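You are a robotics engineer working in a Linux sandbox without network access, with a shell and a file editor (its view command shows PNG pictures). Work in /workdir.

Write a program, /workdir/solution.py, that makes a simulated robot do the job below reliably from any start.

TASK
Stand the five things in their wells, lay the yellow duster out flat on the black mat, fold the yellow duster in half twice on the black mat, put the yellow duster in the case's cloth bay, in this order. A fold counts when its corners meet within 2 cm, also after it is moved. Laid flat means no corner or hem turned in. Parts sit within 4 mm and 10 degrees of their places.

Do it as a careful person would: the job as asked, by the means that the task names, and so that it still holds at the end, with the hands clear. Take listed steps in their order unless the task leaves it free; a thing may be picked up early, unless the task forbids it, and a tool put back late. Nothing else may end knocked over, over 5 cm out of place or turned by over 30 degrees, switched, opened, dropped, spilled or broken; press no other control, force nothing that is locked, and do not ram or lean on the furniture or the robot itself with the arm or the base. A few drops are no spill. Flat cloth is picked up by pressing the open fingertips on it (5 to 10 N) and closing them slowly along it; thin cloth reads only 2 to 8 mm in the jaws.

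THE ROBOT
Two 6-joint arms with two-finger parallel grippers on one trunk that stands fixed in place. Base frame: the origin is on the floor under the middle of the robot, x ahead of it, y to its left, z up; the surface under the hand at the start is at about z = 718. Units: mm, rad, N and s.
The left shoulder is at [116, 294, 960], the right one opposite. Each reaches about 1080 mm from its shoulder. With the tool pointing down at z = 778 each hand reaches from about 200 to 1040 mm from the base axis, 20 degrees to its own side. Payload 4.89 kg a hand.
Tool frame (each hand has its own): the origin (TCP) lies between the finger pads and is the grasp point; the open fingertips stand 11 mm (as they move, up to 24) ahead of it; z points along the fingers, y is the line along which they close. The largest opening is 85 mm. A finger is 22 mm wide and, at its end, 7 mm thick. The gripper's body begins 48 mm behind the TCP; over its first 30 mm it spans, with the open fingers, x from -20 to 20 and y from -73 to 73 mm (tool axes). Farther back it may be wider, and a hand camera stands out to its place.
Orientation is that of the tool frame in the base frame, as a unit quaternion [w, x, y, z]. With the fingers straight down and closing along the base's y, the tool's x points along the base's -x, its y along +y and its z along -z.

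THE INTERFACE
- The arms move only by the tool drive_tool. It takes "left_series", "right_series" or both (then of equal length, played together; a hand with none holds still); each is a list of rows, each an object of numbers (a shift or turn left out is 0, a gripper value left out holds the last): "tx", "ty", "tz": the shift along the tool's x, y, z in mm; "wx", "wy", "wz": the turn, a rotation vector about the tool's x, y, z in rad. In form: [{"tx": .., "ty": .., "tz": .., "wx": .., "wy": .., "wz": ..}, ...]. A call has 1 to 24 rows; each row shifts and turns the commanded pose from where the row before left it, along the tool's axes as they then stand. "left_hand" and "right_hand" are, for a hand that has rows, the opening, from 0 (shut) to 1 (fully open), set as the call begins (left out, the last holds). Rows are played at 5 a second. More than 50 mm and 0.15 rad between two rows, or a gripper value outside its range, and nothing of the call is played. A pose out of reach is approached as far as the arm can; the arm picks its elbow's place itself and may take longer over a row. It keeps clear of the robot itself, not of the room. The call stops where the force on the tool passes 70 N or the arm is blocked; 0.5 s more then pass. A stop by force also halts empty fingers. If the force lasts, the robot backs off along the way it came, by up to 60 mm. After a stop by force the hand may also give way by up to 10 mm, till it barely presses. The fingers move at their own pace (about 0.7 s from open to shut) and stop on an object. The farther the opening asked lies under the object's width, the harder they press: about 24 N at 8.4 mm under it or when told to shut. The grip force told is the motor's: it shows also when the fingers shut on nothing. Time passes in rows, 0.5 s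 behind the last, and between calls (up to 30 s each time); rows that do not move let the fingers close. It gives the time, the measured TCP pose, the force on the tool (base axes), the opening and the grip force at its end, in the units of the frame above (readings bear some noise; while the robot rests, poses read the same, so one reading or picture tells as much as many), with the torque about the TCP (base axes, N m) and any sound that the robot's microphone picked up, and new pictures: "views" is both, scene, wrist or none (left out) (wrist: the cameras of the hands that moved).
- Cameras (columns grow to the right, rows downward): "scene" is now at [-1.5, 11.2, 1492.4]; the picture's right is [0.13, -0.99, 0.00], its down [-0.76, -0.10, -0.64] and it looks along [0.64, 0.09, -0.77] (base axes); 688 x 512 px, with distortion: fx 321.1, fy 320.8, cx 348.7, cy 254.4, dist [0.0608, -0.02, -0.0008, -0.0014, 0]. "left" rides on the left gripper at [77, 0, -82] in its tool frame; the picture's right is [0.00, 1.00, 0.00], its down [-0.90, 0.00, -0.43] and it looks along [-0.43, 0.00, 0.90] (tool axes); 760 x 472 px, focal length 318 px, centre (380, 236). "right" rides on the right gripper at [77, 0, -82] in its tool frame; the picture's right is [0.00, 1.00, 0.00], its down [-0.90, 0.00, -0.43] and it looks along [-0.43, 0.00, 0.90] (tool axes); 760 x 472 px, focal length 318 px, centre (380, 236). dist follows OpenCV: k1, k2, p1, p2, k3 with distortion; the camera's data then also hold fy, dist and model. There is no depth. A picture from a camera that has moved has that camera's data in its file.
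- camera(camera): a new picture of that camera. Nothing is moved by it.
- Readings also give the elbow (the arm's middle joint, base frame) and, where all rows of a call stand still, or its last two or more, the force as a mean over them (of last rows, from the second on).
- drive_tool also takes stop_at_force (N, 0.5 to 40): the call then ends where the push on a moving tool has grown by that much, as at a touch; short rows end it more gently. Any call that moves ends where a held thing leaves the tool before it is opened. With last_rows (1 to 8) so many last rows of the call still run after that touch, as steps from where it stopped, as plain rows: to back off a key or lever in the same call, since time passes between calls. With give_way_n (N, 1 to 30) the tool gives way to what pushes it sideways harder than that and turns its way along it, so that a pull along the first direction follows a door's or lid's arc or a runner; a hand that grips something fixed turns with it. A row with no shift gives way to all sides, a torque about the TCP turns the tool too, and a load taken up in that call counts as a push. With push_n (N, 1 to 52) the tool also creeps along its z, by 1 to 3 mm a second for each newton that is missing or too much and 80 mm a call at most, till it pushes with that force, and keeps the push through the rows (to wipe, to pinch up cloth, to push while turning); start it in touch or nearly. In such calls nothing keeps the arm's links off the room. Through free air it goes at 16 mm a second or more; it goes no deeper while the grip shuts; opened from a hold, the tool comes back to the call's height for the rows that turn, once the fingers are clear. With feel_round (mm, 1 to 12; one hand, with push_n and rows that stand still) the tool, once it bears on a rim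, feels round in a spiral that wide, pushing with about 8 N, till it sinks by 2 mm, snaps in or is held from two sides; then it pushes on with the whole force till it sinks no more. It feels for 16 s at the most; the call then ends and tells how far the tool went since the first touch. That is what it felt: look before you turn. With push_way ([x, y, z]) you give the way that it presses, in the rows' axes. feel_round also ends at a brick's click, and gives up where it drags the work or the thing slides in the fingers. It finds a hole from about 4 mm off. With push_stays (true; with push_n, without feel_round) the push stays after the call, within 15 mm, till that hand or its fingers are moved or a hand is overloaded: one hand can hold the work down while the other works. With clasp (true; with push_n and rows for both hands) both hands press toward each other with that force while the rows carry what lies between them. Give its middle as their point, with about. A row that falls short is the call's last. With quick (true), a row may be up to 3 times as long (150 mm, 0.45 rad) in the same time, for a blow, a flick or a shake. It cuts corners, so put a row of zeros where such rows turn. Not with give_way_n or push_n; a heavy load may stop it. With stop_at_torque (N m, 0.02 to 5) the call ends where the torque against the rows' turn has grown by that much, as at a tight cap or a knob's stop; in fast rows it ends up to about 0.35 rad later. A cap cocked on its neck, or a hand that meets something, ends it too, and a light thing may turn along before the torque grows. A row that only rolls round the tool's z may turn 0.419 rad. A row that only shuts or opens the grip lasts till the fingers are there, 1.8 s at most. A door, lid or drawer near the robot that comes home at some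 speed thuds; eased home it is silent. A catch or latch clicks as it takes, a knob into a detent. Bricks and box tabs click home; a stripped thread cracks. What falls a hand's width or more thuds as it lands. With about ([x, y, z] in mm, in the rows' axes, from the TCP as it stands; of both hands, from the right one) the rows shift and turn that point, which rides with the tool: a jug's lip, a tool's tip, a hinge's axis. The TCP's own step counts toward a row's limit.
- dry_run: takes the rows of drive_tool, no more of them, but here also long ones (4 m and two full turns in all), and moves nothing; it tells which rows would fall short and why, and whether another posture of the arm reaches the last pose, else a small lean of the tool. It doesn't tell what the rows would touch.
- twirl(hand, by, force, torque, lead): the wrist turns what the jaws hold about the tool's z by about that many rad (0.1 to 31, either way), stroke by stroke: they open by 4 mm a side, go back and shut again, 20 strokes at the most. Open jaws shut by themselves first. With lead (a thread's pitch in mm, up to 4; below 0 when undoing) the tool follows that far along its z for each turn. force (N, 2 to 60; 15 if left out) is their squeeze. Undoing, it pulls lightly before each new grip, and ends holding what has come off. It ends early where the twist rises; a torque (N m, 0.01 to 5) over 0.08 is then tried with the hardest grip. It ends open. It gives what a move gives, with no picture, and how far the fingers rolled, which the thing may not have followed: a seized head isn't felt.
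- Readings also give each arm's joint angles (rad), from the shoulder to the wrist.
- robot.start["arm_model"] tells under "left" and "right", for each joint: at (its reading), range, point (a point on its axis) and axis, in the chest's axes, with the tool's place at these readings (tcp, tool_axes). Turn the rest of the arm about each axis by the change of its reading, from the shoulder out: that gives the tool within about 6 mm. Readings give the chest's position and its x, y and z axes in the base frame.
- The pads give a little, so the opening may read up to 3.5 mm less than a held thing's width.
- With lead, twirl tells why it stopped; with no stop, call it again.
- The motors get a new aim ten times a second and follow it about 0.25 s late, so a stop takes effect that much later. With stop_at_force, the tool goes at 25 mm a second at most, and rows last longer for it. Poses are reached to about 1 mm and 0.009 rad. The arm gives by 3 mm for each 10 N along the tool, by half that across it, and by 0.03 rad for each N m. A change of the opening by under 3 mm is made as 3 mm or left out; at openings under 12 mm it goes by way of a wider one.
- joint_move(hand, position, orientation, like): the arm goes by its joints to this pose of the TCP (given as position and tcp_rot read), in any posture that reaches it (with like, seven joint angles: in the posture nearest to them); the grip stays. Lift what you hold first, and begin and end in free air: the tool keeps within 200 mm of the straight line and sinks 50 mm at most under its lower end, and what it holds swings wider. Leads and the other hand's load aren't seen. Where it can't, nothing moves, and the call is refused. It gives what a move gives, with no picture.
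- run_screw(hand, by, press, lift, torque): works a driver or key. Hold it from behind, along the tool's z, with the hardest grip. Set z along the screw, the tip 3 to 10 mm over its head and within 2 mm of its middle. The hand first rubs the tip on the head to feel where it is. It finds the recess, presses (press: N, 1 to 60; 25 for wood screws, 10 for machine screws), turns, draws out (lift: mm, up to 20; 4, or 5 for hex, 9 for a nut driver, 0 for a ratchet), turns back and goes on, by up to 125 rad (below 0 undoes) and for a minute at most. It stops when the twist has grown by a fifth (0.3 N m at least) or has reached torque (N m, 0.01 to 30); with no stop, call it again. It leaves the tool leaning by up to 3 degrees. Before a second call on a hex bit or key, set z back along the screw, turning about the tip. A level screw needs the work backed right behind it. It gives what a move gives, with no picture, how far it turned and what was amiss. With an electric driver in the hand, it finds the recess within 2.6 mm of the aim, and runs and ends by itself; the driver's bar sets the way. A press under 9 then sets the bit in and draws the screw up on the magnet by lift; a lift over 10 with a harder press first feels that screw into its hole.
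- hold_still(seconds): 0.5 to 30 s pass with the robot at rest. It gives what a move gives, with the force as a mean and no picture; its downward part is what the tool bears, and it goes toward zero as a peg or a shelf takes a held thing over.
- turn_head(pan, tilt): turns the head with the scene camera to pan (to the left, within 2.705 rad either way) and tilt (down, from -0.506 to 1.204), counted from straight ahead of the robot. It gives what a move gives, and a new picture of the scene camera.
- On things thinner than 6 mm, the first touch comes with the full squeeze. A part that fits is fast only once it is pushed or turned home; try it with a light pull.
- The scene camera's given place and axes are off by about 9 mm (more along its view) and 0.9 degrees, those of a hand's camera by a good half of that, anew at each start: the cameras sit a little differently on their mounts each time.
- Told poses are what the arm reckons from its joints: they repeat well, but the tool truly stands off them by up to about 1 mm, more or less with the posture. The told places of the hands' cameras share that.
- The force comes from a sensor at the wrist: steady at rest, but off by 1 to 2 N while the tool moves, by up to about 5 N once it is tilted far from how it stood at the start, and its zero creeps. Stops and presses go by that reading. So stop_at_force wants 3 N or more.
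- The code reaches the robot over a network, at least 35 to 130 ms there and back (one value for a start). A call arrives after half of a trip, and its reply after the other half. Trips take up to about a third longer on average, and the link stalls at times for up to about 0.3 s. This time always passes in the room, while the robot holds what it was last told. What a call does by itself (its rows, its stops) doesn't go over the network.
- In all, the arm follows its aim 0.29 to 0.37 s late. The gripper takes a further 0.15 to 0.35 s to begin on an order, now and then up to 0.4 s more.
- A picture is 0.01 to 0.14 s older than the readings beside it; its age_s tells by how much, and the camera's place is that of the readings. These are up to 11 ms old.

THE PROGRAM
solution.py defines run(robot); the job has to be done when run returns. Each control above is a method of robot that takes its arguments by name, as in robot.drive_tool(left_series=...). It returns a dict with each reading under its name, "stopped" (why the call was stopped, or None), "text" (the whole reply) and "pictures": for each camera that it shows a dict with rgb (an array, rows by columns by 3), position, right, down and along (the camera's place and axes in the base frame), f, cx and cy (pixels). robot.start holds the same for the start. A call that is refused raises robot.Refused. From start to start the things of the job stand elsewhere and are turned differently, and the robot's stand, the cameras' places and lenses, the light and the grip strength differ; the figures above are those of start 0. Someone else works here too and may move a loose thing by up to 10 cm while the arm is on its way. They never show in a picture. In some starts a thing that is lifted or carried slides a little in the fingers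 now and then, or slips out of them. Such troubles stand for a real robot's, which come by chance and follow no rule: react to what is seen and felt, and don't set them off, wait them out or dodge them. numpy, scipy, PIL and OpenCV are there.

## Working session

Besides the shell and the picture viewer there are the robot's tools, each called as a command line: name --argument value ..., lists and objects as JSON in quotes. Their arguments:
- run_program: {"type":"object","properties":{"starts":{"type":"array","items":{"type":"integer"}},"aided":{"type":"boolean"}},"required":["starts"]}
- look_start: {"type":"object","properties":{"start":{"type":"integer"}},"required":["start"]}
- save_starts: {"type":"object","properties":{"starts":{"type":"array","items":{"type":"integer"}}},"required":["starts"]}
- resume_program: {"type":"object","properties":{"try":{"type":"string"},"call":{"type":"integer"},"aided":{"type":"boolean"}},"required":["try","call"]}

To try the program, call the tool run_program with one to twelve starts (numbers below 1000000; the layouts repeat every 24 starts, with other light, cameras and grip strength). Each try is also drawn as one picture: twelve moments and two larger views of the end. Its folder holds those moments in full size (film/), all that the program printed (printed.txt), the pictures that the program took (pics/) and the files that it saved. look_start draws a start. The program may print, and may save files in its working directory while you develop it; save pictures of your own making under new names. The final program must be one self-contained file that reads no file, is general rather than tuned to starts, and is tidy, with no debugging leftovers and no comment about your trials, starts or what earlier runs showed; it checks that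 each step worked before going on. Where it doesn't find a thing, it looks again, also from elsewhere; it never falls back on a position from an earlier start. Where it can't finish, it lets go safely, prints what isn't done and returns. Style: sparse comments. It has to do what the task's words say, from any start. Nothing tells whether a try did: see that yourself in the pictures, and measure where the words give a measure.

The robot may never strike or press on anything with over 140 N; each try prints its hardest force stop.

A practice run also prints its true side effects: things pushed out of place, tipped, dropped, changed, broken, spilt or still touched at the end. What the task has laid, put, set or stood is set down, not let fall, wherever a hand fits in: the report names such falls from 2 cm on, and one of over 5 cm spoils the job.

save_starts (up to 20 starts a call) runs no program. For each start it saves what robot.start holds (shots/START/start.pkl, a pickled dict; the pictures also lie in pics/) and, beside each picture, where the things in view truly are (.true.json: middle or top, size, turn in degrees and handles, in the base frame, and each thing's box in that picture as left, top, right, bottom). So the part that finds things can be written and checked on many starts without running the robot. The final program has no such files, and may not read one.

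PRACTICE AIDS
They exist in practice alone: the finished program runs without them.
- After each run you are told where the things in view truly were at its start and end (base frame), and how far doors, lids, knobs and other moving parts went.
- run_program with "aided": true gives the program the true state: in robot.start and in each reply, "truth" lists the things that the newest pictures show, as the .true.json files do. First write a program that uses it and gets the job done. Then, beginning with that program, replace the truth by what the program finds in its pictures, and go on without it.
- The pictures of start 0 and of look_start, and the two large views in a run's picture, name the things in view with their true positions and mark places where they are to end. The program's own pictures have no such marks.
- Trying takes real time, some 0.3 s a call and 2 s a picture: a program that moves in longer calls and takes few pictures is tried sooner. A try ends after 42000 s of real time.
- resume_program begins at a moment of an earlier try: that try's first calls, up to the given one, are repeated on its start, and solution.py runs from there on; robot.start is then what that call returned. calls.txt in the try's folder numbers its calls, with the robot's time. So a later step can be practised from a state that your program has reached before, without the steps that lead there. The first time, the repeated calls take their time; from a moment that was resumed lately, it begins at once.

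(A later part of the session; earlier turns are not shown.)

```bash
cd /workdir && mkdir -p dev && cat > dev/mont.py <<'E'
import sys,cv2,numpy as np
def mont(files,cols,out,scale=1.0,crop=None):
    ims=[]
    for f in files:
        im=cv2.imread(f) if isinstance(f,str) else f
        if crop: im=im[crop[1]:crop[3],crop[0]:crop[2]]
        im=cv2.resize(im,None,fx=scale,fy=scale,interpolation=cv2.INTER_AREA if scale<1 else cv2.INTER_CUBIC)
        if isinstance(f,str): cv2.putText(im,f[-34:],(3,12),0,0.42,(255,255,255),1)
        ims.append(im)
    h=max(i.shape[0] for i in ims);w=max(i.shape[1] for i in ims)
    rows=(len(ims)+cols-1)//cols
    M=np.zeros((rows*h,cols*w,3),np.uint8)
    for k,i in enumerate(ims):
        M[k//cols*h:k//cols*h+i.shape[0],k%cols*w:k%cols*w+i.shape[1]]=i
    cv2.imwrite(out,M)
if __name__=='__main__':
    mont(sys.argv[4:],int(sys.argv[2]),sys.argv[1],float(sys.argv[3]))
E
python3 - <<'E'
import sys;sys.path.insert(0,'/workdir/dev')
from mont import mont
mont([f'/workdir/shots/{i}/pics/000_scene.png' for i in range(12)],4,'/workdir/dev/m1.png',1.1,(130,50,570,400))
mont([f'/workdir/shots/{i}/pics/000_scene.png' for i in range(12,24)],4,'/workdir/dev/m2.png',1.1,(130,50,570,400))
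import json,pickle
for i in list(range(26))+[48,49]:
    d=pickle.load(open(f'/workdir/shots/{i}/start.pkl','rb'))
    T={}
    for c in ['scene','left','right']:
        for t in json.load(open(f'/workdir/shots/{i}/pics/000_{c}.true.json'))['things']: T[t['name']]=t
    print(i,d['left_position'],d['right_position'],d['head pan, tilt'],d['chest position'])
    for n,t in T.items():
        print('    ',n,{k:v for k,v in t.items() if k not in('name','box','corners','tilt')})
E
```

```text
0 [584.1, 507.3, 1033.1] [557.6, -58.7, 1075.4] [0.133, 0.873] [-0.1, 0.1, 960.1]
     brass slide {'centre': [732.0, 296.0, 760.0], 'size': [24.0, 24.0, 60.0], 'yaw': -53.0, 'foot_top_z': [730.0, 790.0]}
     fret paste tin {'centre': [839.0, 545.0, 750.0], 'size': [52.0, 52.0, 40.0], 'yaw': -25.0, 'foot_top_z': [730.0, 770.0]}
     pocket tuner {'centre': [684.0, 355.0, 753.0], 'size': [42.0, 24.0, 46.0], 'yaw': -10.0, 'foot_top_z': [730.0, 776.0]}
     gloss cleaner bottle {'centre': [836.0, 437.0, 772.0], 'size': [38.0, 38.0, 85.0], 'yaw': -57.0, 'foot_top_z': [730.0, 815.0]}
     string oil bottle {'centre': [755.0, 453.0, 764.0], 'size': [29.0, 29.0, 68.0], 'yaw': 154.0, 'foot_top_z': [730.0, 798.0]}
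     yellow duster {'centre': [658.0, 19.0, 735.0], 'top_z': 774.0, 'own_corners': [[586.0, -24.0, 719.0], [665.0, 39.0, 719.0], [799.0, 54.0, 719.0], [643.0, -82.0, 719.0]], 'lies_open': 0.31}
     case's cloth bay {'top': [895.0, 266.0, 735.0], 'size': [226.0, 218.0], 'yaw': -131.0}
1 [513.8, 453.5, 1026.9] [607.3, -66.8, 990.0] [0.124, 0.873] [-0.1, -0.0, 959.9]
     brass slide {'centre': [921.0, 581.0, 752.0], 'size': [24.0, 24.0, 60.0], 'yaw': 139.0, 'foot_top_z': [722.0, 782.0]}
     fret paste tin {'centre': [671.0, 387.0, 749.0], 'size': [52.0, 52.0, 40.0], 'yaw': -62.0, 'foot_top_z': [720.0, 778.0]}
     pocket tuner {'centre': [992.0, 571.0, 757.0], 'size': [42.0, 24.0, 46.0], 'yaw': -122.0, 'foot_top_z': [734.0, 780.0]}
     gloss cleaner bottle {'centre': [768.0, 341.0, 777.0], 'size': [38.0, 38.0, 85.0], 'yaw': -168.0, 'foot_top_z': [734.0, 819.0]}
     string oil bottle {'centre': [937.0, 476.0, 768.0], 'size': [29.0, 29.0, 68.0], 'yaw': 126.0, 'foot_top_z': [734.0, 802.0]}
     yellow duster {'centre': [596.0, 69.0, 739.0], 'top_z': 771.0, 'own_corners': [[538.0, 1.0, 723.0], [576.0, 108.0, 725.0], [702.0, 145.0, 723.0], [600.0, -1.0, 723.0]], 'lies_open': 0.3}
     black mat {'top': [602.0, 47.0, 722.0], 'size': [420.0, 420.0], 'yaw': 39.0}
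     case's cloth bay {'top': [908.0, 249.0, 739.0], 'size': [226.0, 218.0], 'yaw': -141.0}
     coiled lead {'centre': [833.0, -395.0, 1132.0], 'size': [165.0, 197.0, 25.0], 'yaw': -51.0, 'foot_top_z': [1034.0, 1231.0]}
2 [367.3, 658.7, 1030.7] [600.5, -219.7, 986.6] [0.028, 0.887] [0.1, -0.0, 959.9]
     brass slide {'centre': [949.0, 495.0, 759.0], 'size': [24.0, 24.0, 60.0], 'yaw': -7.0, 'foot_top_z': [729.0, 789.0]}
     fret paste tin {'centre': [803.0, 415.0, 745.0], 'size': [52.0, 52.0, 40.0], 'yaw': 176.0, 'foot_top_z': [713.0, 777.0]}
     pocket tuner {'centre': [753.0, 314.0, 752.0], 'size': [42.0, 24.0, 46.0], 'yaw': 135.0, 'foot_top_z': [729.0, 775.0]}
     gloss cleaner bottle {'centre': [906.0, 399.0, 772.0], 'size': [38.0, 38.0, 85.0], 'yaw': 31.0, 'foot_top_z': [729.0, 814.0]}
     string oil bottle {'centre': [697.0, 288.0, 763.0], 'size': [29.0, 29.0, 68.0], 'yaw': 66.0, 'foot_top_z': [729.0, 797.0]}
     yellow duster {'centre': [620.0, -84.0, 737.0], 'top_z': 787.0, 'own_corners': [[546.0, -145.0, 718.0], [625.0, -89.0, 720.0], [736.0, -47.0, 718.0], [612.0, -183.0, 718.0]], 'lies_open': 0.3}
     black mat {'top': [598.0, -58.0, 717.0], 'size': [420.0, 420.0], 'yaw': 41.0}
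     case's cloth bay {'top': [894.0, 159.0, 734.0], 'size': [226.0, 218.0], 'yaw': -139.0}
     coiled lead {'centre': [853.0, -354.0, 1277.0], 'size': [165.0, 197.0, 25.0], 'yaw': -139.0, 'foot_top_z': [1179.0, 1376.0]}
3 [344.4, 694.3, 1073.3] [551.0, -101.7, 1092.7] [0.145, 0.845] [0.0, -0.1, 960.1]
     brass slide {'centre': [689.0, 355.0, 770.0], 'size': [24.0, 24.0, 60.0], 'yaw': -118.0, 'foot_top_z': [740.0, 800.0]}
     fret paste tin {'centre': [970.0, 596.0, 760.0], 'size': [52.0, 52.0, 40.0], 'yaw': -28.0, 'foot_top_z': [740.0, 780.0]}
     pocket tuner {'centre': [846.0, 573.0, 751.0], 'size': [42.0, 24.0, 46.0], 'yaw': 56.0, 'foot_top_z': [728.0, 774.0]}
     gloss cleaner bottle {'centre': [758.0, 390.0, 783.0], 'size': [38.0, 38.0, 85.0], 'yaw': 141.0, 'foot_top_z': [740.0, 825.0]}
     string oil bottle {'centre': [879.0, 515.0, 774.0], 'size': [29.0, 29.0, 68.0], 'yaw': 148.0, 'foot_top_z': [740.0, 808.0]}
     yellow duster {'centre': [682.0, 50.0, 745.0], 'top_z': 787.0, 'own_corners': [[615.0, 13.0, 729.0], [692.0, 54.0, 730.0], [806.0, 79.0, 729.0], [676.0, -57.0, 729.0]], 'lies_open': 0.32}
     black mat {'top': [655.0, 33.0, 728.0], 'size': [420.0, 420.0], 'yaw': 47.0}
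     case's cloth bay {'top': [926.0, 280.0, 745.0], 'size': [226.0, 218.0], 'yaw': -133.0}
4 [515.9, 393.7, 1054.0] [557.9, -55.8, 1059.3] [0.134, 0.846] [-0.1, -0.0, 960.1]
     brass slide {'centre': [769.0, 485.0, 757.0], 'size': [24.0, 24.0, 60.0], 'yaw': 16.0, 'foot_top_z': [727.0, 787.0]}
     fret paste tin {'centre': [891.0, 628.0, 756.0], 'size': [52.0, 52.0, 40.0], 'yaw': 125.0, 'foot_top_z': [724.0, 788.0]}
     pocket tuner {'centre': [707.0, 350.0, 762.0], 'size': [42.0, 24.0, 46.0], 'yaw': -118.0, 'foot_top_z': [739.0, 785.0]}
     gloss cleaner bottle {'centre': [925.0, 526.0, 782.0], 'size': [38.0, 38.0, 85.0], 'yaw': -94.0, 'foot_top_z': [739.0, 824.0]}
     string oil bottle {'centre': [857.0, 479.0, 773.0], 'size': [29.0, 29.0, 68.0], 'yaw': -64.0, 'foot_top_z': [739.0, 807.0]}
     yellow duster {'centre': [692.0, 31.0, 747.0], 'top_z': 797.0, 'own_corners': [[641.0, -49.0, 728.0], [704.0, 20.0, 728.0], [793.0, 80.0, 728.0], [696.0, -49.0, 728.0]], 'lies_open': 0.27}
     black mat {'top': [652.0, -1.0, 727.0], 'size': [420.0, 420.0], 'yaw': 50.0}
     case's cloth bay {'top': [910.0, 259.0, 744.0], 'size': [226.0, 218.0], 'yaw': -130.0}
5 [614.4, 303.3, 1061.7] [658.6, -242.6, 1066.9] [-0.009, 0.925] [-0.0, -0.2, 959.8]
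     brass slide {'centre': [828.0, 479.0, 746.0], 'size': [24.0, 24.0, 60.0], 'yaw': 26.0, 'foot_top_z': [716.0, 776.0]}
     fret paste tin {'centre': [807.0, 389.0, 748.0], 'size': [52.0, 52.0, 40.0], 'yaw': 176.0, 'foot_top_z': [728.0, 768.0]}
     pocket tuner {'centre': [641.0, 182.0, 751.0], 'size': [42.0, 24.0, 46.0], 'yaw': -132.0, 'foot_top_z': [728.0, 774.0]}
     gloss cleaner bottle {'centre': [675.0, 233.0, 770.0], 'size': [38.0, 38.0, 85.0], 'yaw': -123.0, 'foot_top_z': [728.0, 813.0]}
     string oil bottle {'centre': [623.0, 127.0, 762.0], 'size': [29.0, 29.0, 68.0], 'yaw': -153.0, 'foot_top_z': [728.0, 796.0]}
     yellow duster {'centre': [626.0, -118.0, 735.0], 'top_z': 770.0, 'own_corners': [[565.0, -161.0, 717.0], [635.0, -106.0, 717.0], [752.0, -70.0, 717.0], [596.0, -171.0, 728.0]], 'lies_open': 0.27}
     black mat {'top': [556.0, -129.0, 716.0], 'size': [420.0, 420.0], 'yaw': 47.0}
     case's cloth bay {'top': [831.0, 114.0, 733.0], 'size': [226.0, 218.0], 'yaw': -133.0}
     coiled lead {'centre': [848.0, -534.0, 1126.0], 'size': [165.0, 197.0, 25.0], 'yaw': -43.0, 'foot_top_z': [1027.0, 1224.0]}
     care case job board {'centre': [836.0, 204.0, 722.0], 'size': [420.0, 360.0, 12.0], 'yaw': -133.0, 'foot_top_z': [716.0, 728.0]}
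6 [503.9, 440.4, 1060.8] [549.2, -116.8, 1079.9] [0.054, 0.915] [0.0, -0.2, 960.0]
     brass slide {'centre': [748.0, 344.0, 763.0], 'size': [24.0, 24.0, 60.0], 'yaw': 105.0, 'foot_top_z': [733.0, 793.0]}
     fret paste tin {'centre': [751.0, 439.0, 753.0], 'size': [52.0, 52.0, 40.0], 'yaw': -124.0, 'foot_top_z': [733.0, 773.0]}
     pocket tuner {'centre': [972.0, 607.0, 744.0], 'size': [42.0, 24.0, 46.0], 'yaw': 58.0, 'foot_top_z': [721.0, 767.0]}
     gloss cleaner bottle {'centre': [616.0, 314.0, 775.0], 'size': [38.0, 38.0, 85.0], 'yaw': 50.0, 'foot_top_z': [733.0, 818.0]}
     string oil bottle {'centre': [837.0, 454.0, 767.0], 'size': [29.0, 29.0, 68.0], 'yaw': 14.0, 'foot_top_z': [733.0, 801.0]}
     yellow duster {'centre': [569.0, 52.0, 739.0], 'top_z': 778.0, 'own_corners': [[507.0, -15.0, 721.0], [573.0, 61.0, 733.0], [674.0, 140.0, 721.0], [564.0, -18.0, 722.0]], 'lies_open': 0.29}
     black mat {'top': [590.0, 17.0, 721.0], 'size': [420.0, 420.0], 'yaw': 44.0}
     case's cloth bay {'top': [874.0, 249.0, 738.0], 'size': [226.0, 218.0], 'yaw': -136.0}
     coiled lead {'centre': [865.0, -399.0, 1131.0], 'size': [165.0, 197.0, 25.0], 'yaw': -46.0, 'foot_top_z': [1032.0, 1229.0]}
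7 [505.9, 404.9, 1044.5] [553.3, -85.4, 995.2] [0.056, 0.902] [0.0, -0.2, 960.0]
     brass slide {'centre': [944.0, 596.0, 756.0], 'size': [24.0, 24.0, 60.0], 'yaw': -49.0, 'foot_top_z': [726.0, 786.0]}
     fret paste tin {'centre': [898.0, 520.0, 758.0], 'size': [52.0, 52.0, 40.0], 'yaw': -7.0, 'foot_top_z': [738.0, 778.0]}
     pocket tuner {'centre': [983.0, 537.0, 749.0], 'size': [42.0, 24.0, 46.0], 'yaw': -78.0, 'foot_top_z': [726.0, 772.0]}
     gloss cleaner bottle {'centre': [744.0, 409.0, 780.0], 'size': [38.0, 38.0, 85.0], 'yaw': 110.0, 'foot_top_z': [738.0, 823.0]}
     string oil bottle {'centre': [711.0, 250.0, 772.0], 'size': [29.0, 29.0, 68.0], 'yaw': -127.0, 'foot_top_z': [738.0, 806.0]}
     yellow duster {'centre': [624.0, 10.0, 743.0], 'top_z': 784.0, 'own_corners': [[560.0, -54.0, 727.0], [627.0, 29.0, 727.0], [729.0, 54.0, 727.0], [630.0, -83.0, 727.0]], 'lies_open': 0.29}
     black mat {'top': [593.0, -24.0, 726.0], 'size': [420.0, 420.0], 'yaw': 45.0}
     case's cloth bay {'top': [876.0, 209.0, 743.0], 'size': [226.0, 218.0], 'yaw': -135.0}
8 [491.5, 342.9, 1065.1] [596.5, -147.0, 1027.3] [0.11, 0.892] [0.0, 0.0, 960.0]
     brass slide {'centre': [916.0, 573.0, 747.0], 'size': [24.0, 24.0, 60.0], 'yaw': 122.0, 'foot_top_z': [717.0, 777.0]}
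     fret paste tin {'centre': [745.0, 400.0, 749.0], 'size': [52.0, 52.0, 40.0], 'yaw': -136.0, 'foot_top_z': [729.0, 769.0]}
     pocket tuner {'centre': [822.0, 425.0, 752.0], 'size': [42.0, 24.0, 46.0], 'yaw': 30.0, 'foot_top_z': [729.0, 775.0]}
     gloss cleaner bottle {'centre': [898.0, 470.0, 772.0], 'size': [38.0, 38.0, 85.0], 'yaw': 37.0, 'foot_top_z': [729.0, 814.0]}
     string oil bottle {'centre': [625.0, 233.0, 763.0], 'size': [29.0, 29.0, 68.0], 'yaw': -177.0, 'foot_top_z': [729.0, 797.0]}
     yellow duster {'centre': [650.0, -35.0, 735.0], 'top_z': 771.0, 'own_corners': [[575.0, -93.0, 718.0], [655.0, -34.0, 722.0], [780.0, 25.0, 718.0], [629.0, -103.0, 718.0]], 'lies_open': 0.3}
     black mat {'top': [618.0, -60.0, 717.0], 'size': [420.0, 420.0], 'yaw': 50.0}
     case's cloth bay {'top': [880.0, 196.0, 734.0], 'size': [226.0, 218.0], 'yaw': -130.0}
     coiled lead {'centre': [911.0, -317.0, 1277.0], 'size': [165.0, 197.0, 25.0], 'yaw': -130.0, 'foot_top_z': [1179.0, 1376.0]}
9 [527.9, 385.7, 1070.9] [555.9, -69.5, 1068.3] [0.138, 0.901] [-0.0, 0.1, 959.9]
     brass slide {'centre': [736.0, 506.0, 764.0], 'size': [24.0, 24.0, 60.0], 'yaw': -48.0, 'foot_top_z': [734.0, 794.0]}
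     fret paste tin {'centre': [958.0, 671.0, 742.0], 'size': [52.0, 52.0, 40.0], 'yaw': 134.0, 'foot_top_z': [722.0, 762.0]}
     pocket tuner {'centre': [695.0, 440.0, 757.0], 'size': [42.0, 24.0, 46.0], 'yaw': -158.0, 'foot_top_z': [734.0, 780.0]}
     gloss cleaner bottle {'centre': [593.0, 404.0, 765.0], 'size': [38.0, 38.0, 85.0], 'yaw': 106.0, 'foot_top_z': [722.0, 807.0]}
     string oil bottle {'centre': [811.0, 482.0, 768.0], 'size': [29.0, 29.0, 68.0], 'yaw': 139.0, 'foot_top_z': [734.0, 802.0]}
     yellow duster {'centre': [654.0, 95.0, 740.0], 'top_z': 782.0, 'own_corners': [[581.0, 72.0, 723.0], [646.0, 125.0, 728.0], [777.0, 127.0, 723.0], [638.0, 14.0, 724.0]], 'lies_open': 0.32}
     black mat {'top': [595.0, 69.0, 722.0], 'size': [420.0, 420.0], 'yaw': 48.0}
     case's cloth bay {'top': [864.0, 318.0, 739.0], 'size': [226.0, 218.0], 'yaw': -132.0}
     coiled lead {'centre': [895.0, -329.0, 1132.0], 'size': [165.0, 197.0, 25.0], 'yaw': -42.0, 'foot_top_z': [1034.0, 1231.0]}
10 [557.7, 468.0, 1060.7] [643.9, -61.2, 980.8] [0.08, 0.887] [0.1, 0.0, 960.0]
     brass slide {'centre': [834.0, 573.0, 736.0], 'size': [24.0, 24.0, 60.0], 'yaw': 44.0, 'foot_top_z': [721.0, 751.0]}
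     fret paste tin {'centre': [882.0, 501.0, 756.0], 'size': [52.0, 52.0, 40.0], 'yaw': 38.0, 'foot_top_z': [736.0, 776.0]}
     pocket tuner {'centre': [697.0, 338.0, 759.0], 'size': [42.0, 24.0, 46.0], 'yaw': 93.0, 'foot_top_z': [736.0, 782.0]}
     gloss cleaner bottle {'centre': [796.0, 436.0, 779.0], 'size': [38.0, 38.0, 85.0], 'yaw': 2.0, 'foot_top_z': [736.0, 821.0]}
     string oil bottle {'centre': [789.0, 506.0, 758.0], 'size': [29.0, 29.0, 68.0], 'yaw': 136.0, 'foot_top_z': [724.0, 792.0]}
     yellow duster {'centre': [594.0, -8.0, 740.0], 'top_z': 779.0, 'own_corners': [[532.0, -71.0, 725.0], [583.0, 14.0, 725.0], [712.0, 58.0, 725.0], [588.0, -93.0, 725.0]], 'lies_open': 0.28}
     black mat {'top': [599.0, 9.0, 724.0], 'size': [420.0, 420.0], 'yaw': 44.0}
     case's cloth bay {'top': [883.0, 241.0, 741.0], 'size': [226.0, 218.0], 'yaw': -136.0}
     coiled lead {'centre': [874.0, -407.0, 1134.0], 'size': [165.0, 197.0, 25.0], 'yaw': -46.0, 'foot_top_z': [1036.0, 1233.0]}
11 [563.8, 305.4, 986.8] [510.8, -230.8, 1062.1] [-0.089, 0.915] [-0.1, 0.0, 960.0]
     brass slide {'centre': [801.0, 341.0, 743.0], 'size': [24.0, 24.0, 60.0], 'yaw': 139.0, 'foot_top_z': [713.0, 773.0]}
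     fret paste tin {'centre': [794.0, 245.0, 745.0], 'size': [52.0, 52.0, 40.0], 'yaw': -162.0, 'foot_top_z': [725.0, 765.0]}
     pocket tuner {'centre': [627.0, 123.0, 748.0], 'size': [42.0, 24.0, 46.0], 'yaw': -37.0, 'foot_top_z': [725.0, 771.0]}
     gloss cleaner bottle {'centre': [745.0, 301.0, 755.0], 'size': [38.0, 38.0, 85.0], 'yaw': -143.0, 'foot_top_z': [713.0, 798.0]}
     string oil bottle {'centre': [866.0, 424.0, 739.0], 'size': [29.0, 29.0, 68.0], 'yaw': 9.0, 'foot_top_z': [707.0, 771.0]}
     yellow duster {'centre': [637.0, -133.0, 729.0], 'top_z': 765.0, 'own_corners': [[562.0, -153.0, 713.0], [644.0, -126.0, 719.0], [787.0, -113.0, 713.0], [596.0, -231.0, 713.0]], 'lies_open': 0.32}
     black mat {'top': [572.0, -159.0, 713.0], 'size': [420.0, 420.0], 'yaw': 42.0}
     case's cloth bay {'top': [865.0, 61.0, 730.0], 'size': [226.0, 218.0], 'yaw': -138.0}
     care case job board {'centre': [878.0, 151.0, 719.0], 'size': [420.0, 360.0, 12.0], 'yaw': -138.0, 'foot_top_z': [713.0, 725.0]}
     coiled lead {'centre': [830.0, -452.0, 1273.0], 'size': [165.0, 197.0, 25.0], 'yaw': -138.0, 'foot_top_z': [1174.0, 1371.0]}
12 [657.2, 430.7, 994.5] [554.3, -83.0, 1061.2] [0.019, 0.901] [0.1, 0.1, 959.9]
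     brass slide {'centre': [699.0, 383.0, 752.0], 'size': [24.0, 24.0, 60.0], 'yaw': 160.0, 'foot_top_z': [722.0, 782.0]}
     fret paste tin {'centre': [805.0, 353.0, 754.0], 'size': [52.0, 52.0, 40.0], 'yaw': -38.0, 'foot_top_z': [734.0, 774.0]}
     pocket tuner {'centre': [886.0, 566.0, 745.0], 'size': [42.0, 24.0, 46.0], 'yaw': 89.0, 'foot_top_z': [722.0, 768.0]}
     gloss cleaner bottle {'centre': [728.0, 332.0, 776.0], 'size': [38.0, 38.0, 85.0], 'yaw': -155.0, 'foot_top_z': [734.0, 819.0]}
     string oil bottle {'centre': [882.0, 448.0, 768.0], 'size': [29.0, 29.0, 68.0], 'yaw': -28.0, 'foot_top_z': [734.0, 802.0]}
     yellow duster {'centre': [613.0, -54.0, 741.0], 'top_z': 781.0, 'own_corners': [[553.0, -117.0, 723.0], [619.0, -45.0, 723.0], [722.0, 18.0, 723.0], [616.0, -136.0, 724.0]], 'lies_open': 0.31}
< truncated lines 125-162 >
...61.0, 1137.0], 'size': [165.0, 197.0, 25.0], 'yaw': -43.0, 'foot_top_z': [1038.0, 1235.0]}
     plectrum {'centre': [714.0, 817.0, 766.0], 'size': [27.0, 30.0, 2.0], 'yaw': -95.0, 'foot_top_z': [766.0, 767.0]}
     pick dish {'centre': [726.0, 827.0, 772.0], 'size': [100.0, 98.0, 20.0], 'yaw': 47.0, 'foot_top_z': [762.0, 782.0]}
16 [633.0, 350.8, 1080.5] [542.3, -142.3, 1058.3] [0.021, 0.895] [0.1, 0.1, 960.1]
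     brass slide {'centre': [789.0, 414.0, 750.0], 'size': [24.0, 24.0, 60.0], 'yaw': -124.0, 'foot_top_z': [720.0, 780.0]}
     fret paste tin {'centre': [735.0, 351.0, 745.0], 'size': [52.0, 52.0, 40.0], 'yaw': -43.0, 'foot_top_z': [719.0, 772.0]}
     pocket tuner {'centre': [912.0, 479.0, 743.0], 'size': [42.0, 24.0, 46.0], 'yaw': 135.0, 'foot_top_z': [720.0, 766.0]}
     gloss cleaner bottle {'centre': [708.0, 253.0, 774.0], 'size': [38.0, 38.0, 85.0], 'yaw': -57.0, 'foot_top_z': [732.0, 817.0]}
     string oil bottle {'centre': [719.0, 167.0, 766.0], 'size': [29.0, 29.0, 68.0], 'yaw': 33.0, 'foot_top_z': [732.0, 800.0]}
     yellow duster {'centre': [589.0, -147.0, 737.0], 'top_z': 789.0, 'own_corners': [[527.0, -193.0, 721.0], [599.0, -130.0, 721.0], [705.0, -99.0, 721.0], [565.0, -218.0, 722.0]], 'lies_open': 0.28}
     black mat {'top': [605.0, -132.0, 720.0], 'size': [420.0, 420.0], 'yaw': 48.0}
     case's cloth bay {'top': [875.0, 115.0, 737.0], 'size': [226.0, 218.0], 'yaw': -132.0}
17 [652.0, 452.3, 984.8] [558.3, -50.1, 983.2] [0.106, 0.871] [0.0, 0.0, 959.9]
     brass slide {'centre': [779.0, 551.0, 752.0], 'size': [24.0, 24.0, 60.0], 'yaw': -147.0, 'foot_top_z': [722.0, 782.0]}
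     fret paste tin {'centre': [922.0, 663.0, 742.0], 'size': [52.0, 52.0, 40.0], 'yaw': -52.0, 'foot_top_z': [722.0, 762.0]}
     pocket tuner {'centre': [1009.0, 586.0, 745.0], 'size': [42.0, 24.0, 46.0], 'yaw': 62.0, 'foot_top_z': [722.0, 768.0]}
     gloss cleaner bottle {'centre': [799.0, 447.0, 777.0], 'size': [38.0, 38.0, 85.0], 'yaw': -53.0, 'foot_top_z': [734.0, 819.0]}
     string oil bottle {'centre': [689.0, 276.0, 768.0], 'size': [29.0, 29.0, 68.0], 'yaw': 177.0, 'foot_top_z': [734.0, 802.0]}
     yellow duster {'centre': [698.0, 50.0, 739.0], 'top_z': 777.0, 'own_corners': [[658.0, -31.0, 723.0], [695.0, 66.0, 723.0], [793.0, 137.0, 723.0], [730.0, -39.0, 723.0]], 'lies_open': 0.31}
     black mat {'top': [650.0, 16.0, 722.0], 'size': [420.0, 420.0], 'yaw': 51.0}
     case's cloth bay {'top': [903.0, 281.0, 739.0], 'size': [226.0, 218.0], 'yaw': -129.0}
     care case job board {'centre': [901.0, 372.0, 728.0], 'size': [420.0, 360.0, 12.0], 'yaw': -129.0, 'foot_top_z': [722.0, 734.0]}
     care case {'centre': [946.0, 336.0, 750.0], 'size': [378.0, 230.0, 32.0], 'yaw': -129.0, 'foot_top_z': [734.0, 766.0]}
     hand microphone {'centre': [825.0, 777.0, 777.0], 'size': [50.0, 50.0, 162.0], 'yaw': 55.0, 'foot_top_z': [739.0, 814.0]}
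18 [644.8, 486.7, 993.0] [559.0, -38.8, 999.1] [0.208, 0.86] [-0.2, -0.1, 959.9]
     brass slide {'centre': [931.0, 609.0, 769.0], 'size': [24.0, 24.0, 60.0], 'yaw': -31.0, 'foot_top_z': [739.0, 799.0]}
     fret paste tin {'centre': [773.0, 580.0, 759.0], 'size': [52.0, 52.0, 40.0], 'yaw': -134.0, 'foot_top_z': [739.0, 779.0]}
     pocket tuner {'centre': [758.0, 481.0, 762.0], 'size': [42.0, 24.0, 46.0], 'yaw': 110.0, 'foot_top_z': [739.0, 785.0]}
     gloss cleaner bottle {'centre': [658.0, 453.0, 782.0], 'size': [38.0, 38.0, 85.0], 'yaw': -144.0, 'foot_top_z': [739.0, 824.0]}
     string oil bottle {'centre': [719.0, 406.0, 773.0], 'size': [29.0, 29.0, 68.0], 'yaw': -63.0, 'foot_top_z': [739.0, 807.0]}
     yellow duster {'centre': [637.0, 159.0, 744.0], 'top_z': 781.0, 'own_corners': [[566.0, 115.0, 728.0], [645.0, 170.0, 728.0], [773.0, 181.0, 728.0], [613.0, 62.0, 728.0]], 'lies_open': 0.32}
     black mat {'top': [601.0, 121.0, 727.0], 'size': [420.0, 420.0], 'yaw': 45.0}
     case's cloth bay {'top': [883.0, 355.0, 744.0], 'size': [226.0, 218.0], 'yaw': -135.0}
     care case job board {'centre': [891.0, 446.0, 733.0], 'size': [420.0, 360.0, 12.0], 'yaw': -135.0, 'foot_top_z': [727.0, 739.0]}
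     care case {'centre': [932.0, 405.0, 755.0], 'size': [378.0, 230.0, 32.0], 'yaw': -135.0, 'foot_top_z': [739.0, 771.0]}
     coiled lead {'centre': [874.0, -159.0, 1287.0], 'size': [165.0, 197.0, 25.0], 'yaw': -135.0, 'foot_top_z': [1189.0, 1386.0]}
19 [571.5, 246.1, 977.2] [505.8, -241.1, 1079.3] [-0.106, 0.902] [0.1, -0.0, 960.2]
     brass slide {'centre': [828.0, 182.0, 759.0], 'size': [24.0, 24.0, 60.0], 'yaw': -76.0, 'foot_top_z': [729.0, 789.0]}
     fret paste tin {'centre': [875.0, 287.0, 749.0], 'size': [52.0, 52.0, 40.0], 'yaw': -55.0, 'foot_top_z': [729.0, 769.0]}
     pocket tuner {'centre': [709.0, 140.0, 752.0], 'size': [42.0, 24.0, 46.0], 'yaw': 137.0, 'foot_top_z': [729.0, 775.0]}
     gloss cleaner bottle {'centre': [1013.0, 349.0, 760.0], 'size': [38.0, 38.0, 85.0], 'yaw': -85.0, 'foot_top_z': [717.0, 802.0]}
     string oil bottle {'centre': [697.0, 60.0, 763.0], 'size': [29.0, 29.0, 68.0], 'yaw': 64.0, 'foot_top_z': [729.0, 797.0]}
     yellow duster {'centre': [600.0, -179.0, 733.0], 'top_z': 781.0, 'own_corners': [[518.0, -243.0, 718.0], [579.0, -145.0, 718.0], [731.0, -124.0, 718.0], [604.0, -278.0, 718.0]], 'lies_open': 0.32}
     black mat {'top': [574.0, -197.0, 717.0], 'size': [420.0, 420.0], 'yaw': 39.0}
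     case's cloth bay {'top': [879.0, 7.0, 734.0], 'size': [226.0, 218.0], 'yaw': -141.0}
     care case job board {'centre': [897.0, 96.0, 723.0], 'size': [420.0, 360.0, 12.0], 'yaw': -141.0, 'foot_top_z': [717.0, 729.0]}
20 [438.7, 454.2, 1067.1] [433.7, -578.4, 987.6] [-0.545, 0.866] [0.0, 0.1, 960.1]
     brass slide {'centre': [814.0, -110.0, 769.0], 'size': [24.0, 24.0, 60.0], 'yaw': -4.0, 'foot_top_z': [739.0, 799.0]}
     fret paste tin {'centre': [615.0, -219.0, 755.0], 'size': [52.0, 52.0, 40.0], 'yaw': 129.0, 'foot_top_z': [725.0, 786.0]}
     pocket tuner {'centre': [972.0, -4.0, 750.0], 'size': [42.0, 24.0, 46.0], 'yaw': 104.0, 'foot_top_z': [727.0, 773.0]}
     gloss cleaner bottle {'centre': [719.0, -168.0, 781.0], 'size': [38.0, 38.0, 85.0], 'yaw': 116.0, 'foot_top_z': [739.0, 824.0]}
     string oil bottle {'centre': [846.0, -8.0, 773.0], 'size': [29.0, 29.0, 68.0], 'yaw': 126.0, 'foot_top_z': [739.0, 807.0]}
     yellow duster {'centre': [607.0, -533.0, 745.0], 'top_z': 796.0, 'own_corners': [[535.0, -574.0, 728.0], [611.0, -531.0, 728.0], [745.0, -488.0, 728.0], [591.0, -631.0, 728.0]], 'lies_open': 0.3}
     case's cloth bay {'top': [862.0, -320.0, 744.0], 'size': [226.0, 218.0], 'yaw': -133.0}
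     plectrum {'centre': [683.0, 334.0, 767.0], 'size': [27.0, 30.0, 2.0], 'yaw': -95.0, 'foot_top_z': [766.0, 767.0]}
     pick dish {'centre': [676.0, 320.0, 772.0], 'size': [100.0, 98.0, 20.0], 'yaw': 47.0, 'foot_top_z': [762.0, 782.0]}
21 [319.3, 719.3, 993.1] [559.7, 25.9, 988.5] [0.188, 0.874] [0.0, 0.0, 960.1]
     brass slide {'centre': [898.0, 610.0, 763.0], 'size': [24.0, 24.0, 60.0], 'yaw': -149.0, 'foot_top_z': [733.0, 793.0]}
     fret paste tin {'centre': [603.0, 427.0, 748.0], 'size': [52.0, 52.0, 40.0], 'yaw': -18.0, 'foot_top_z': [718.0, 779.0]}
     pocket tuner {'centre': [954.0, 676.0, 742.0], 'size': [42.0, 24.0, 46.0], 'yaw': 29.0, 'foot_top_z': [721.0, 763.0]}
     gloss cleaner bottle {'centre': [793.0, 587.0, 776.0], 'size': [38.0, 38.0, 85.0], 'yaw': -112.0, 'foot_top_z': [733.0, 818.0]}
     string oil bottle {'centre': [742.0, 537.0, 767.0], 'size': [29.0, 29.0, 68.0], 'yaw': 43.0, 'foot_top_z': [733.0, 801.0]}
     yellow duster {'centre': [609.0, 66.0, 737.0], 'top_z': 782.0, 'own_corners': [[575.0, -16.0, 722.0], [602.0, 87.0, 722.0], [706.0, 147.0, 722.0], [647.0, -24.0, 722.0]], 'lies_open': 0.3}
     black mat {'top': [605.0, 84.0, 721.0], 'size': [420.0, 420.0], 'yaw': 50.0}
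     case's cloth bay {'top': [864.0, 343.0, 738.0], 'size': [226.0, 218.0], 'yaw': -130.0}
22 [308.6, 726.3, 1037.5] [611.5, -18.7, 979.4] [0.18, 0.885] [-0.1, 0.1, 960.1]
     brass slide {'centre': [817.0, 674.0, 752.0], 'size': [24.0, 24.0, 60.0], 'yaw': 73.0, 'foot_top_z': [722.0, 782.0]}
     fret paste tin {'centre': [695.0, 428.0, 754.0], 'size': [52.0, 52.0, 40.0], 'yaw': 113.0, 'foot_top_z': [734.0, 774.0]}
     pocket tuner {'centre': [922.0, 660.0, 757.0], 'size': [42.0, 24.0, 46.0], 'yaw': 13.0, 'foot_top_z': [734.0, 780.0]}
     gloss cleaner bottle {'centre': [778.0, 503.0, 777.0], 'size': [38.0, 38.0, 85.0], 'yaw': 126.0, 'foot_top_z': [734.0, 819.0]}
     string oil bottle {'centre': [822.0, 705.0, 736.0], 'size': [29.0, 29.0, 68.0], 'yaw': 55.0, 'foot_top_z': [716.0, 756.0]}
     yellow duster {'centre': [580.0, 124.0, 741.0], 'top_z': 776.0, 'own_corners': [[522.0, 68.0, 723.0], [581.0, 135.0, 725.0], [696.0, 190.0, 723.0], [562.0, 54.0, 723.0]], 'lies_open': 0.29}
     black mat {'top': [595.0, 128.0, 722.0], 'size': [420.0, 420.0], 'yaw': 45.0}
     case's cloth bay {'top': [876.0, 363.0, 739.0], 'size': [226.0, 218.0], 'yaw': -135.0}
     coiled lead {'centre': [867.0, -151.0, 1282.0], 'size': [165.0, 197.0, 25.0], 'yaw': -135.0, 'foot_top_z': [1184.0, 1381.0]}
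23 [411.4, 462.0, 1071.7] [471.5, 52.1, 995.1] [0.311, 0.866] [0.0, -0.2, 960.0]
     fret paste tin {'centre': [773.0, 630.0, 748.0], 'size': [52.0, 52.0, 40.0], 'yaw': -133.0, 'foot_top_z': [728.0, 768.0]}
     pocket tuner {'centre': [662.0, 612.0, 746.0], 'size': [42.0, 24.0, 46.0], 'yaw': -35.0, 'foot_top_z': [715.0, 778.0]}
     gloss cleaner bottle {'centre': [748.0, 551.0, 771.0], 'size': [38.0, 38.0, 85.0], 'yaw': 166.0, 'foot_top_z': [728.0, 813.0]}
     string oil bottle {'centre': [618.0, 515.0, 762.0], 'size': [29.0, 29.0, 68.0], 'yaw': 108.0, 'foot_top_z': [728.0, 796.0]}
     yellow duster {'centre': [649.0, 183.0, 734.0], 'top_z': 786.0, 'own_corners': [[601.0, 102.0, 717.0], [660.0, 188.0, 719.0], [744.0, 272.0, 717.0], [647.0, 107.0, 721.0]], 'lies_open': 0.28}
     black mat {'top': [592.0, 158.0, 716.0], 'size': [420.0, 420.0], 'yaw': 51.0}
     case's cloth bay {'top': [847.0, 421.0, 733.0], 'size': [226.0, 218.0], 'yaw': -129.0}
24 [567.4, 343.1, 1062.6] [552.9, -92.0, 1028.9] [0.108, 0.866] [0.0, -0.0, 959.9]
     brass slide {'centre': [732.0, 296.0, 760.0], 'size': [24.0, 24.0, 60.0], 'yaw': -53.0, 'foot_top_z': [730.0, 790.0]}
     fret paste tin {'centre': [839.0, 545.0, 750.0], 'size': [52.0, 52.0, 40.0], 'yaw': -25.0, 'foot_top_z': [730.0, 770.0]}
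     pocket tuner {'centre': [684.0, 355.0, 753.0], 'size': [42.0, 24.0, 46.0], 'yaw': -10.0, 'foot_top_z': [730.0, 776.0]}
     gloss cleaner bottle {'centre': [836.0, 437.0, 772.0], 'size': [38.0, 38.0, 85.0], 'yaw': -57.0, 'foot_top_z': [730.0, 815.0]}
     string oil bottle {'centre': [755.0, 453.0, 764.0], 'size': [29.0, 29.0, 68.0], 'yaw': 154.0, 'foot_top_z': [730.0, 798.0]}
     yellow duster {'centre': [658.0, 19.0, 735.0], 'top_z': 774.0, 'own_corners': [[586.0, -24.0, 719.0], [665.0, 39.0, 719.0], [799.0, 54.0, 719.0], [643.0, -82.0, 719.0]], 'lies_open': 0.31}
     black mat {'top': [631.0, 11.0, 718.0], 'size': [420.0, 420.0], 'yaw': 49.0}
     case's cloth bay {'top': [895.0, 266.0, 735.0], 'size': [226.0, 218.0], 'yaw': -131.0}
25 [473.3, 447.2, 1016.8] [557.9, -56.8, 1059.3] [0.152, 0.913] [-0.0, 0.3, 960.1]
     brass slide {'centre': [858.0, 659.0, 760.0], 'size': [24.0, 24.0, 60.0], 'yaw': 139.0, 'foot_top_z': [730.0, 790.0]}
     fret paste tin {'centre': [609.0, 465.0, 757.0], 'size': [52.0, 52.0, 40.0], 'yaw': -62.0, 'foot_top_z': [728.0, 786.0]}
     pocket tuner {'centre': [930.0, 649.0, 765.0], 'size': [42.0, 24.0, 46.0], 'yaw': -122.0, 'foot_top_z': [742.0, 788.0]}
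     gloss cleaner bottle {'centre': [705.0, 419.0, 784.0], 'size': [38.0, 38.0, 85.0], 'yaw': -168.0, 'foot_top_z': [742.0, 827.0]}
     string oil bottle {'centre': [875.0, 554.0, 776.0], 'size': [29.0, 29.0, 68.0], 'yaw': 126.0, 'foot_top_z': [742.0, 810.0]}
     yellow duster {'centre': [533.0, 147.0, 747.0], 'top_z': 778.0, 'own_corners': [[475.0, 79.0, 731.0], [513.0, 186.0, 732.0], [640.0, 223.0, 731.0], [537.0, 77.0, 731.0]], 'lies_open': 0.3}
     black mat {'top': [539.0, 125.0, 730.0], 'size': [420.0, 420.0], 'yaw': 39.0}
     case's cloth bay {'top': [845.0, 327.0, 747.0], 'size': [226.0, 218.0], 'yaw': -141.0}
     coiled lead {'centre': [771.0, -317.0, 1140.0], 'size': [165.0, 197.0, 25.0], 'yaw': -51.0, 'foot_top_z': [1041.0, 1238.0]}
48 [481.5, 372.6, 1027.3] [546.9, -123.2, 1081.5] [0.14, 0.859] [-0.1, 0.2, 959.9]
     brass slide {'centre': [732.0, 296.0, 769.0], 'size': [24.0, 24.0, 60.0], 'yaw': -53.0, 'foot_top_z': [739.0, 799.0]}
     fret paste tin {'centre': [839.0, 545.0, 759.0], 'size': [52.0, 52.0, 40.0], 'yaw': -25.0, 'foot_top_z': [739.0, 779.0]}
     pocket tuner {'centre': [684.0, 355.0, 762.0], 'size': [42.0, 24.0, 46.0], 'yaw': -10.0, 'foot_top_z': [739.0, 785.0]}
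     gloss cleaner bottle {'centre': [836.0, 437.0, 782.0], 'size': [38.0, 38.0, 85.0], 'yaw': -57.0, 'foot_top_z': [739.0, 824.0]}
     string oil bottle {'centre': [755.0, 453.0, 773.0], 'size': [29.0, 29.0, 68.0], 'yaw': 154.0, 'foot_top_z': [739.0, 807.0]}
     yellow duster {'centre': [658.0, 19.0, 744.0], 'top_z': 783.0, 'own_corners': [[586.0, -24.0, 728.0], [665.0, 39.0, 728.0], [799.0, 54.0, 728.0], [643.0, -82.0, 728.0]], 'lies_open': 0.31}
     black mat {'top': [631.0, 11.0, 727.0], 'size': [420.0, 420.0], 'yaw': 49.0}
     case's cloth bay {'top': [895.0, 266.0, 744.0], 'size': [226.0, 218.0], 'yaw': -131.0}
     coiled lead {'centre': [923.0, -248.0, 1287.0], 'size': [165.0, 197.0, 25.0], 'yaw': -131.0, 'foot_top_z': [1189.0, 1386.0]}
49 [497.4, 437.0, 985.8] [559.0, -42.5, 1060.5] [0.089, 0.873] [0.0, 0.1, 960.1]
     brass slide {'centre': [921.0, 581.0, 754.0], 'size': [24.0, 24.0, 60.0], 'yaw': 139.0, 'foot_top_z': [724.0, 784.0]}
     fret paste tin {'centre': [671.0, 387.0, 751.0], 'size': [52.0, 52.0, 40.0], 'yaw': -62.0, 'foot_top_z': [722.0, 780.0]}
     pocket tuner {'centre': [992.0, 571.0, 759.0], 'size': [42.0, 24.0, 46.0], 'yaw': -122.0, 'foot_top_z': [736.0, 782.0]}
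     gloss cleaner bottle {'centre': [768.0, 341.0, 778.0], 'size': [38.0, 38.0, 85.0], 'yaw': -168.0, 'foot_top_z': [736.0, 821.0]}
     string oil bottle {'centre': [937.0, 476.0, 770.0], 'size': [29.0, 29.0, 68.0], 'yaw': 126.0, 'foot_top_z': [736.0, 804.0]}
     yellow duster {'centre': [596.0, 69.0, 741.0], 'top_z': 772.0, 'own_corners': [[538.0, 1.0, 724.0], [576.0, 108.0, 726.0], [702.0, 145.0, 724.0], [600.0, -1.0, 724.0]], 'lies_open': 0.3}
     black mat {'top': [602.0, 47.0, 724.0], 'size': [420.0, 420.0], 'yaw': 39.0}
     case's cloth bay {'top': [908.0, 249.0, 741.0], 'size': [226.0, 218.0], 'yaw': -141.0}
     coiled lead {'centre': [841.0, -261.0, 1284.0], 'size': [165.0, 197.0, 25.0], 'yaw': -141.0, 'foot_top_z': [1185.0, 1382.0]}
```

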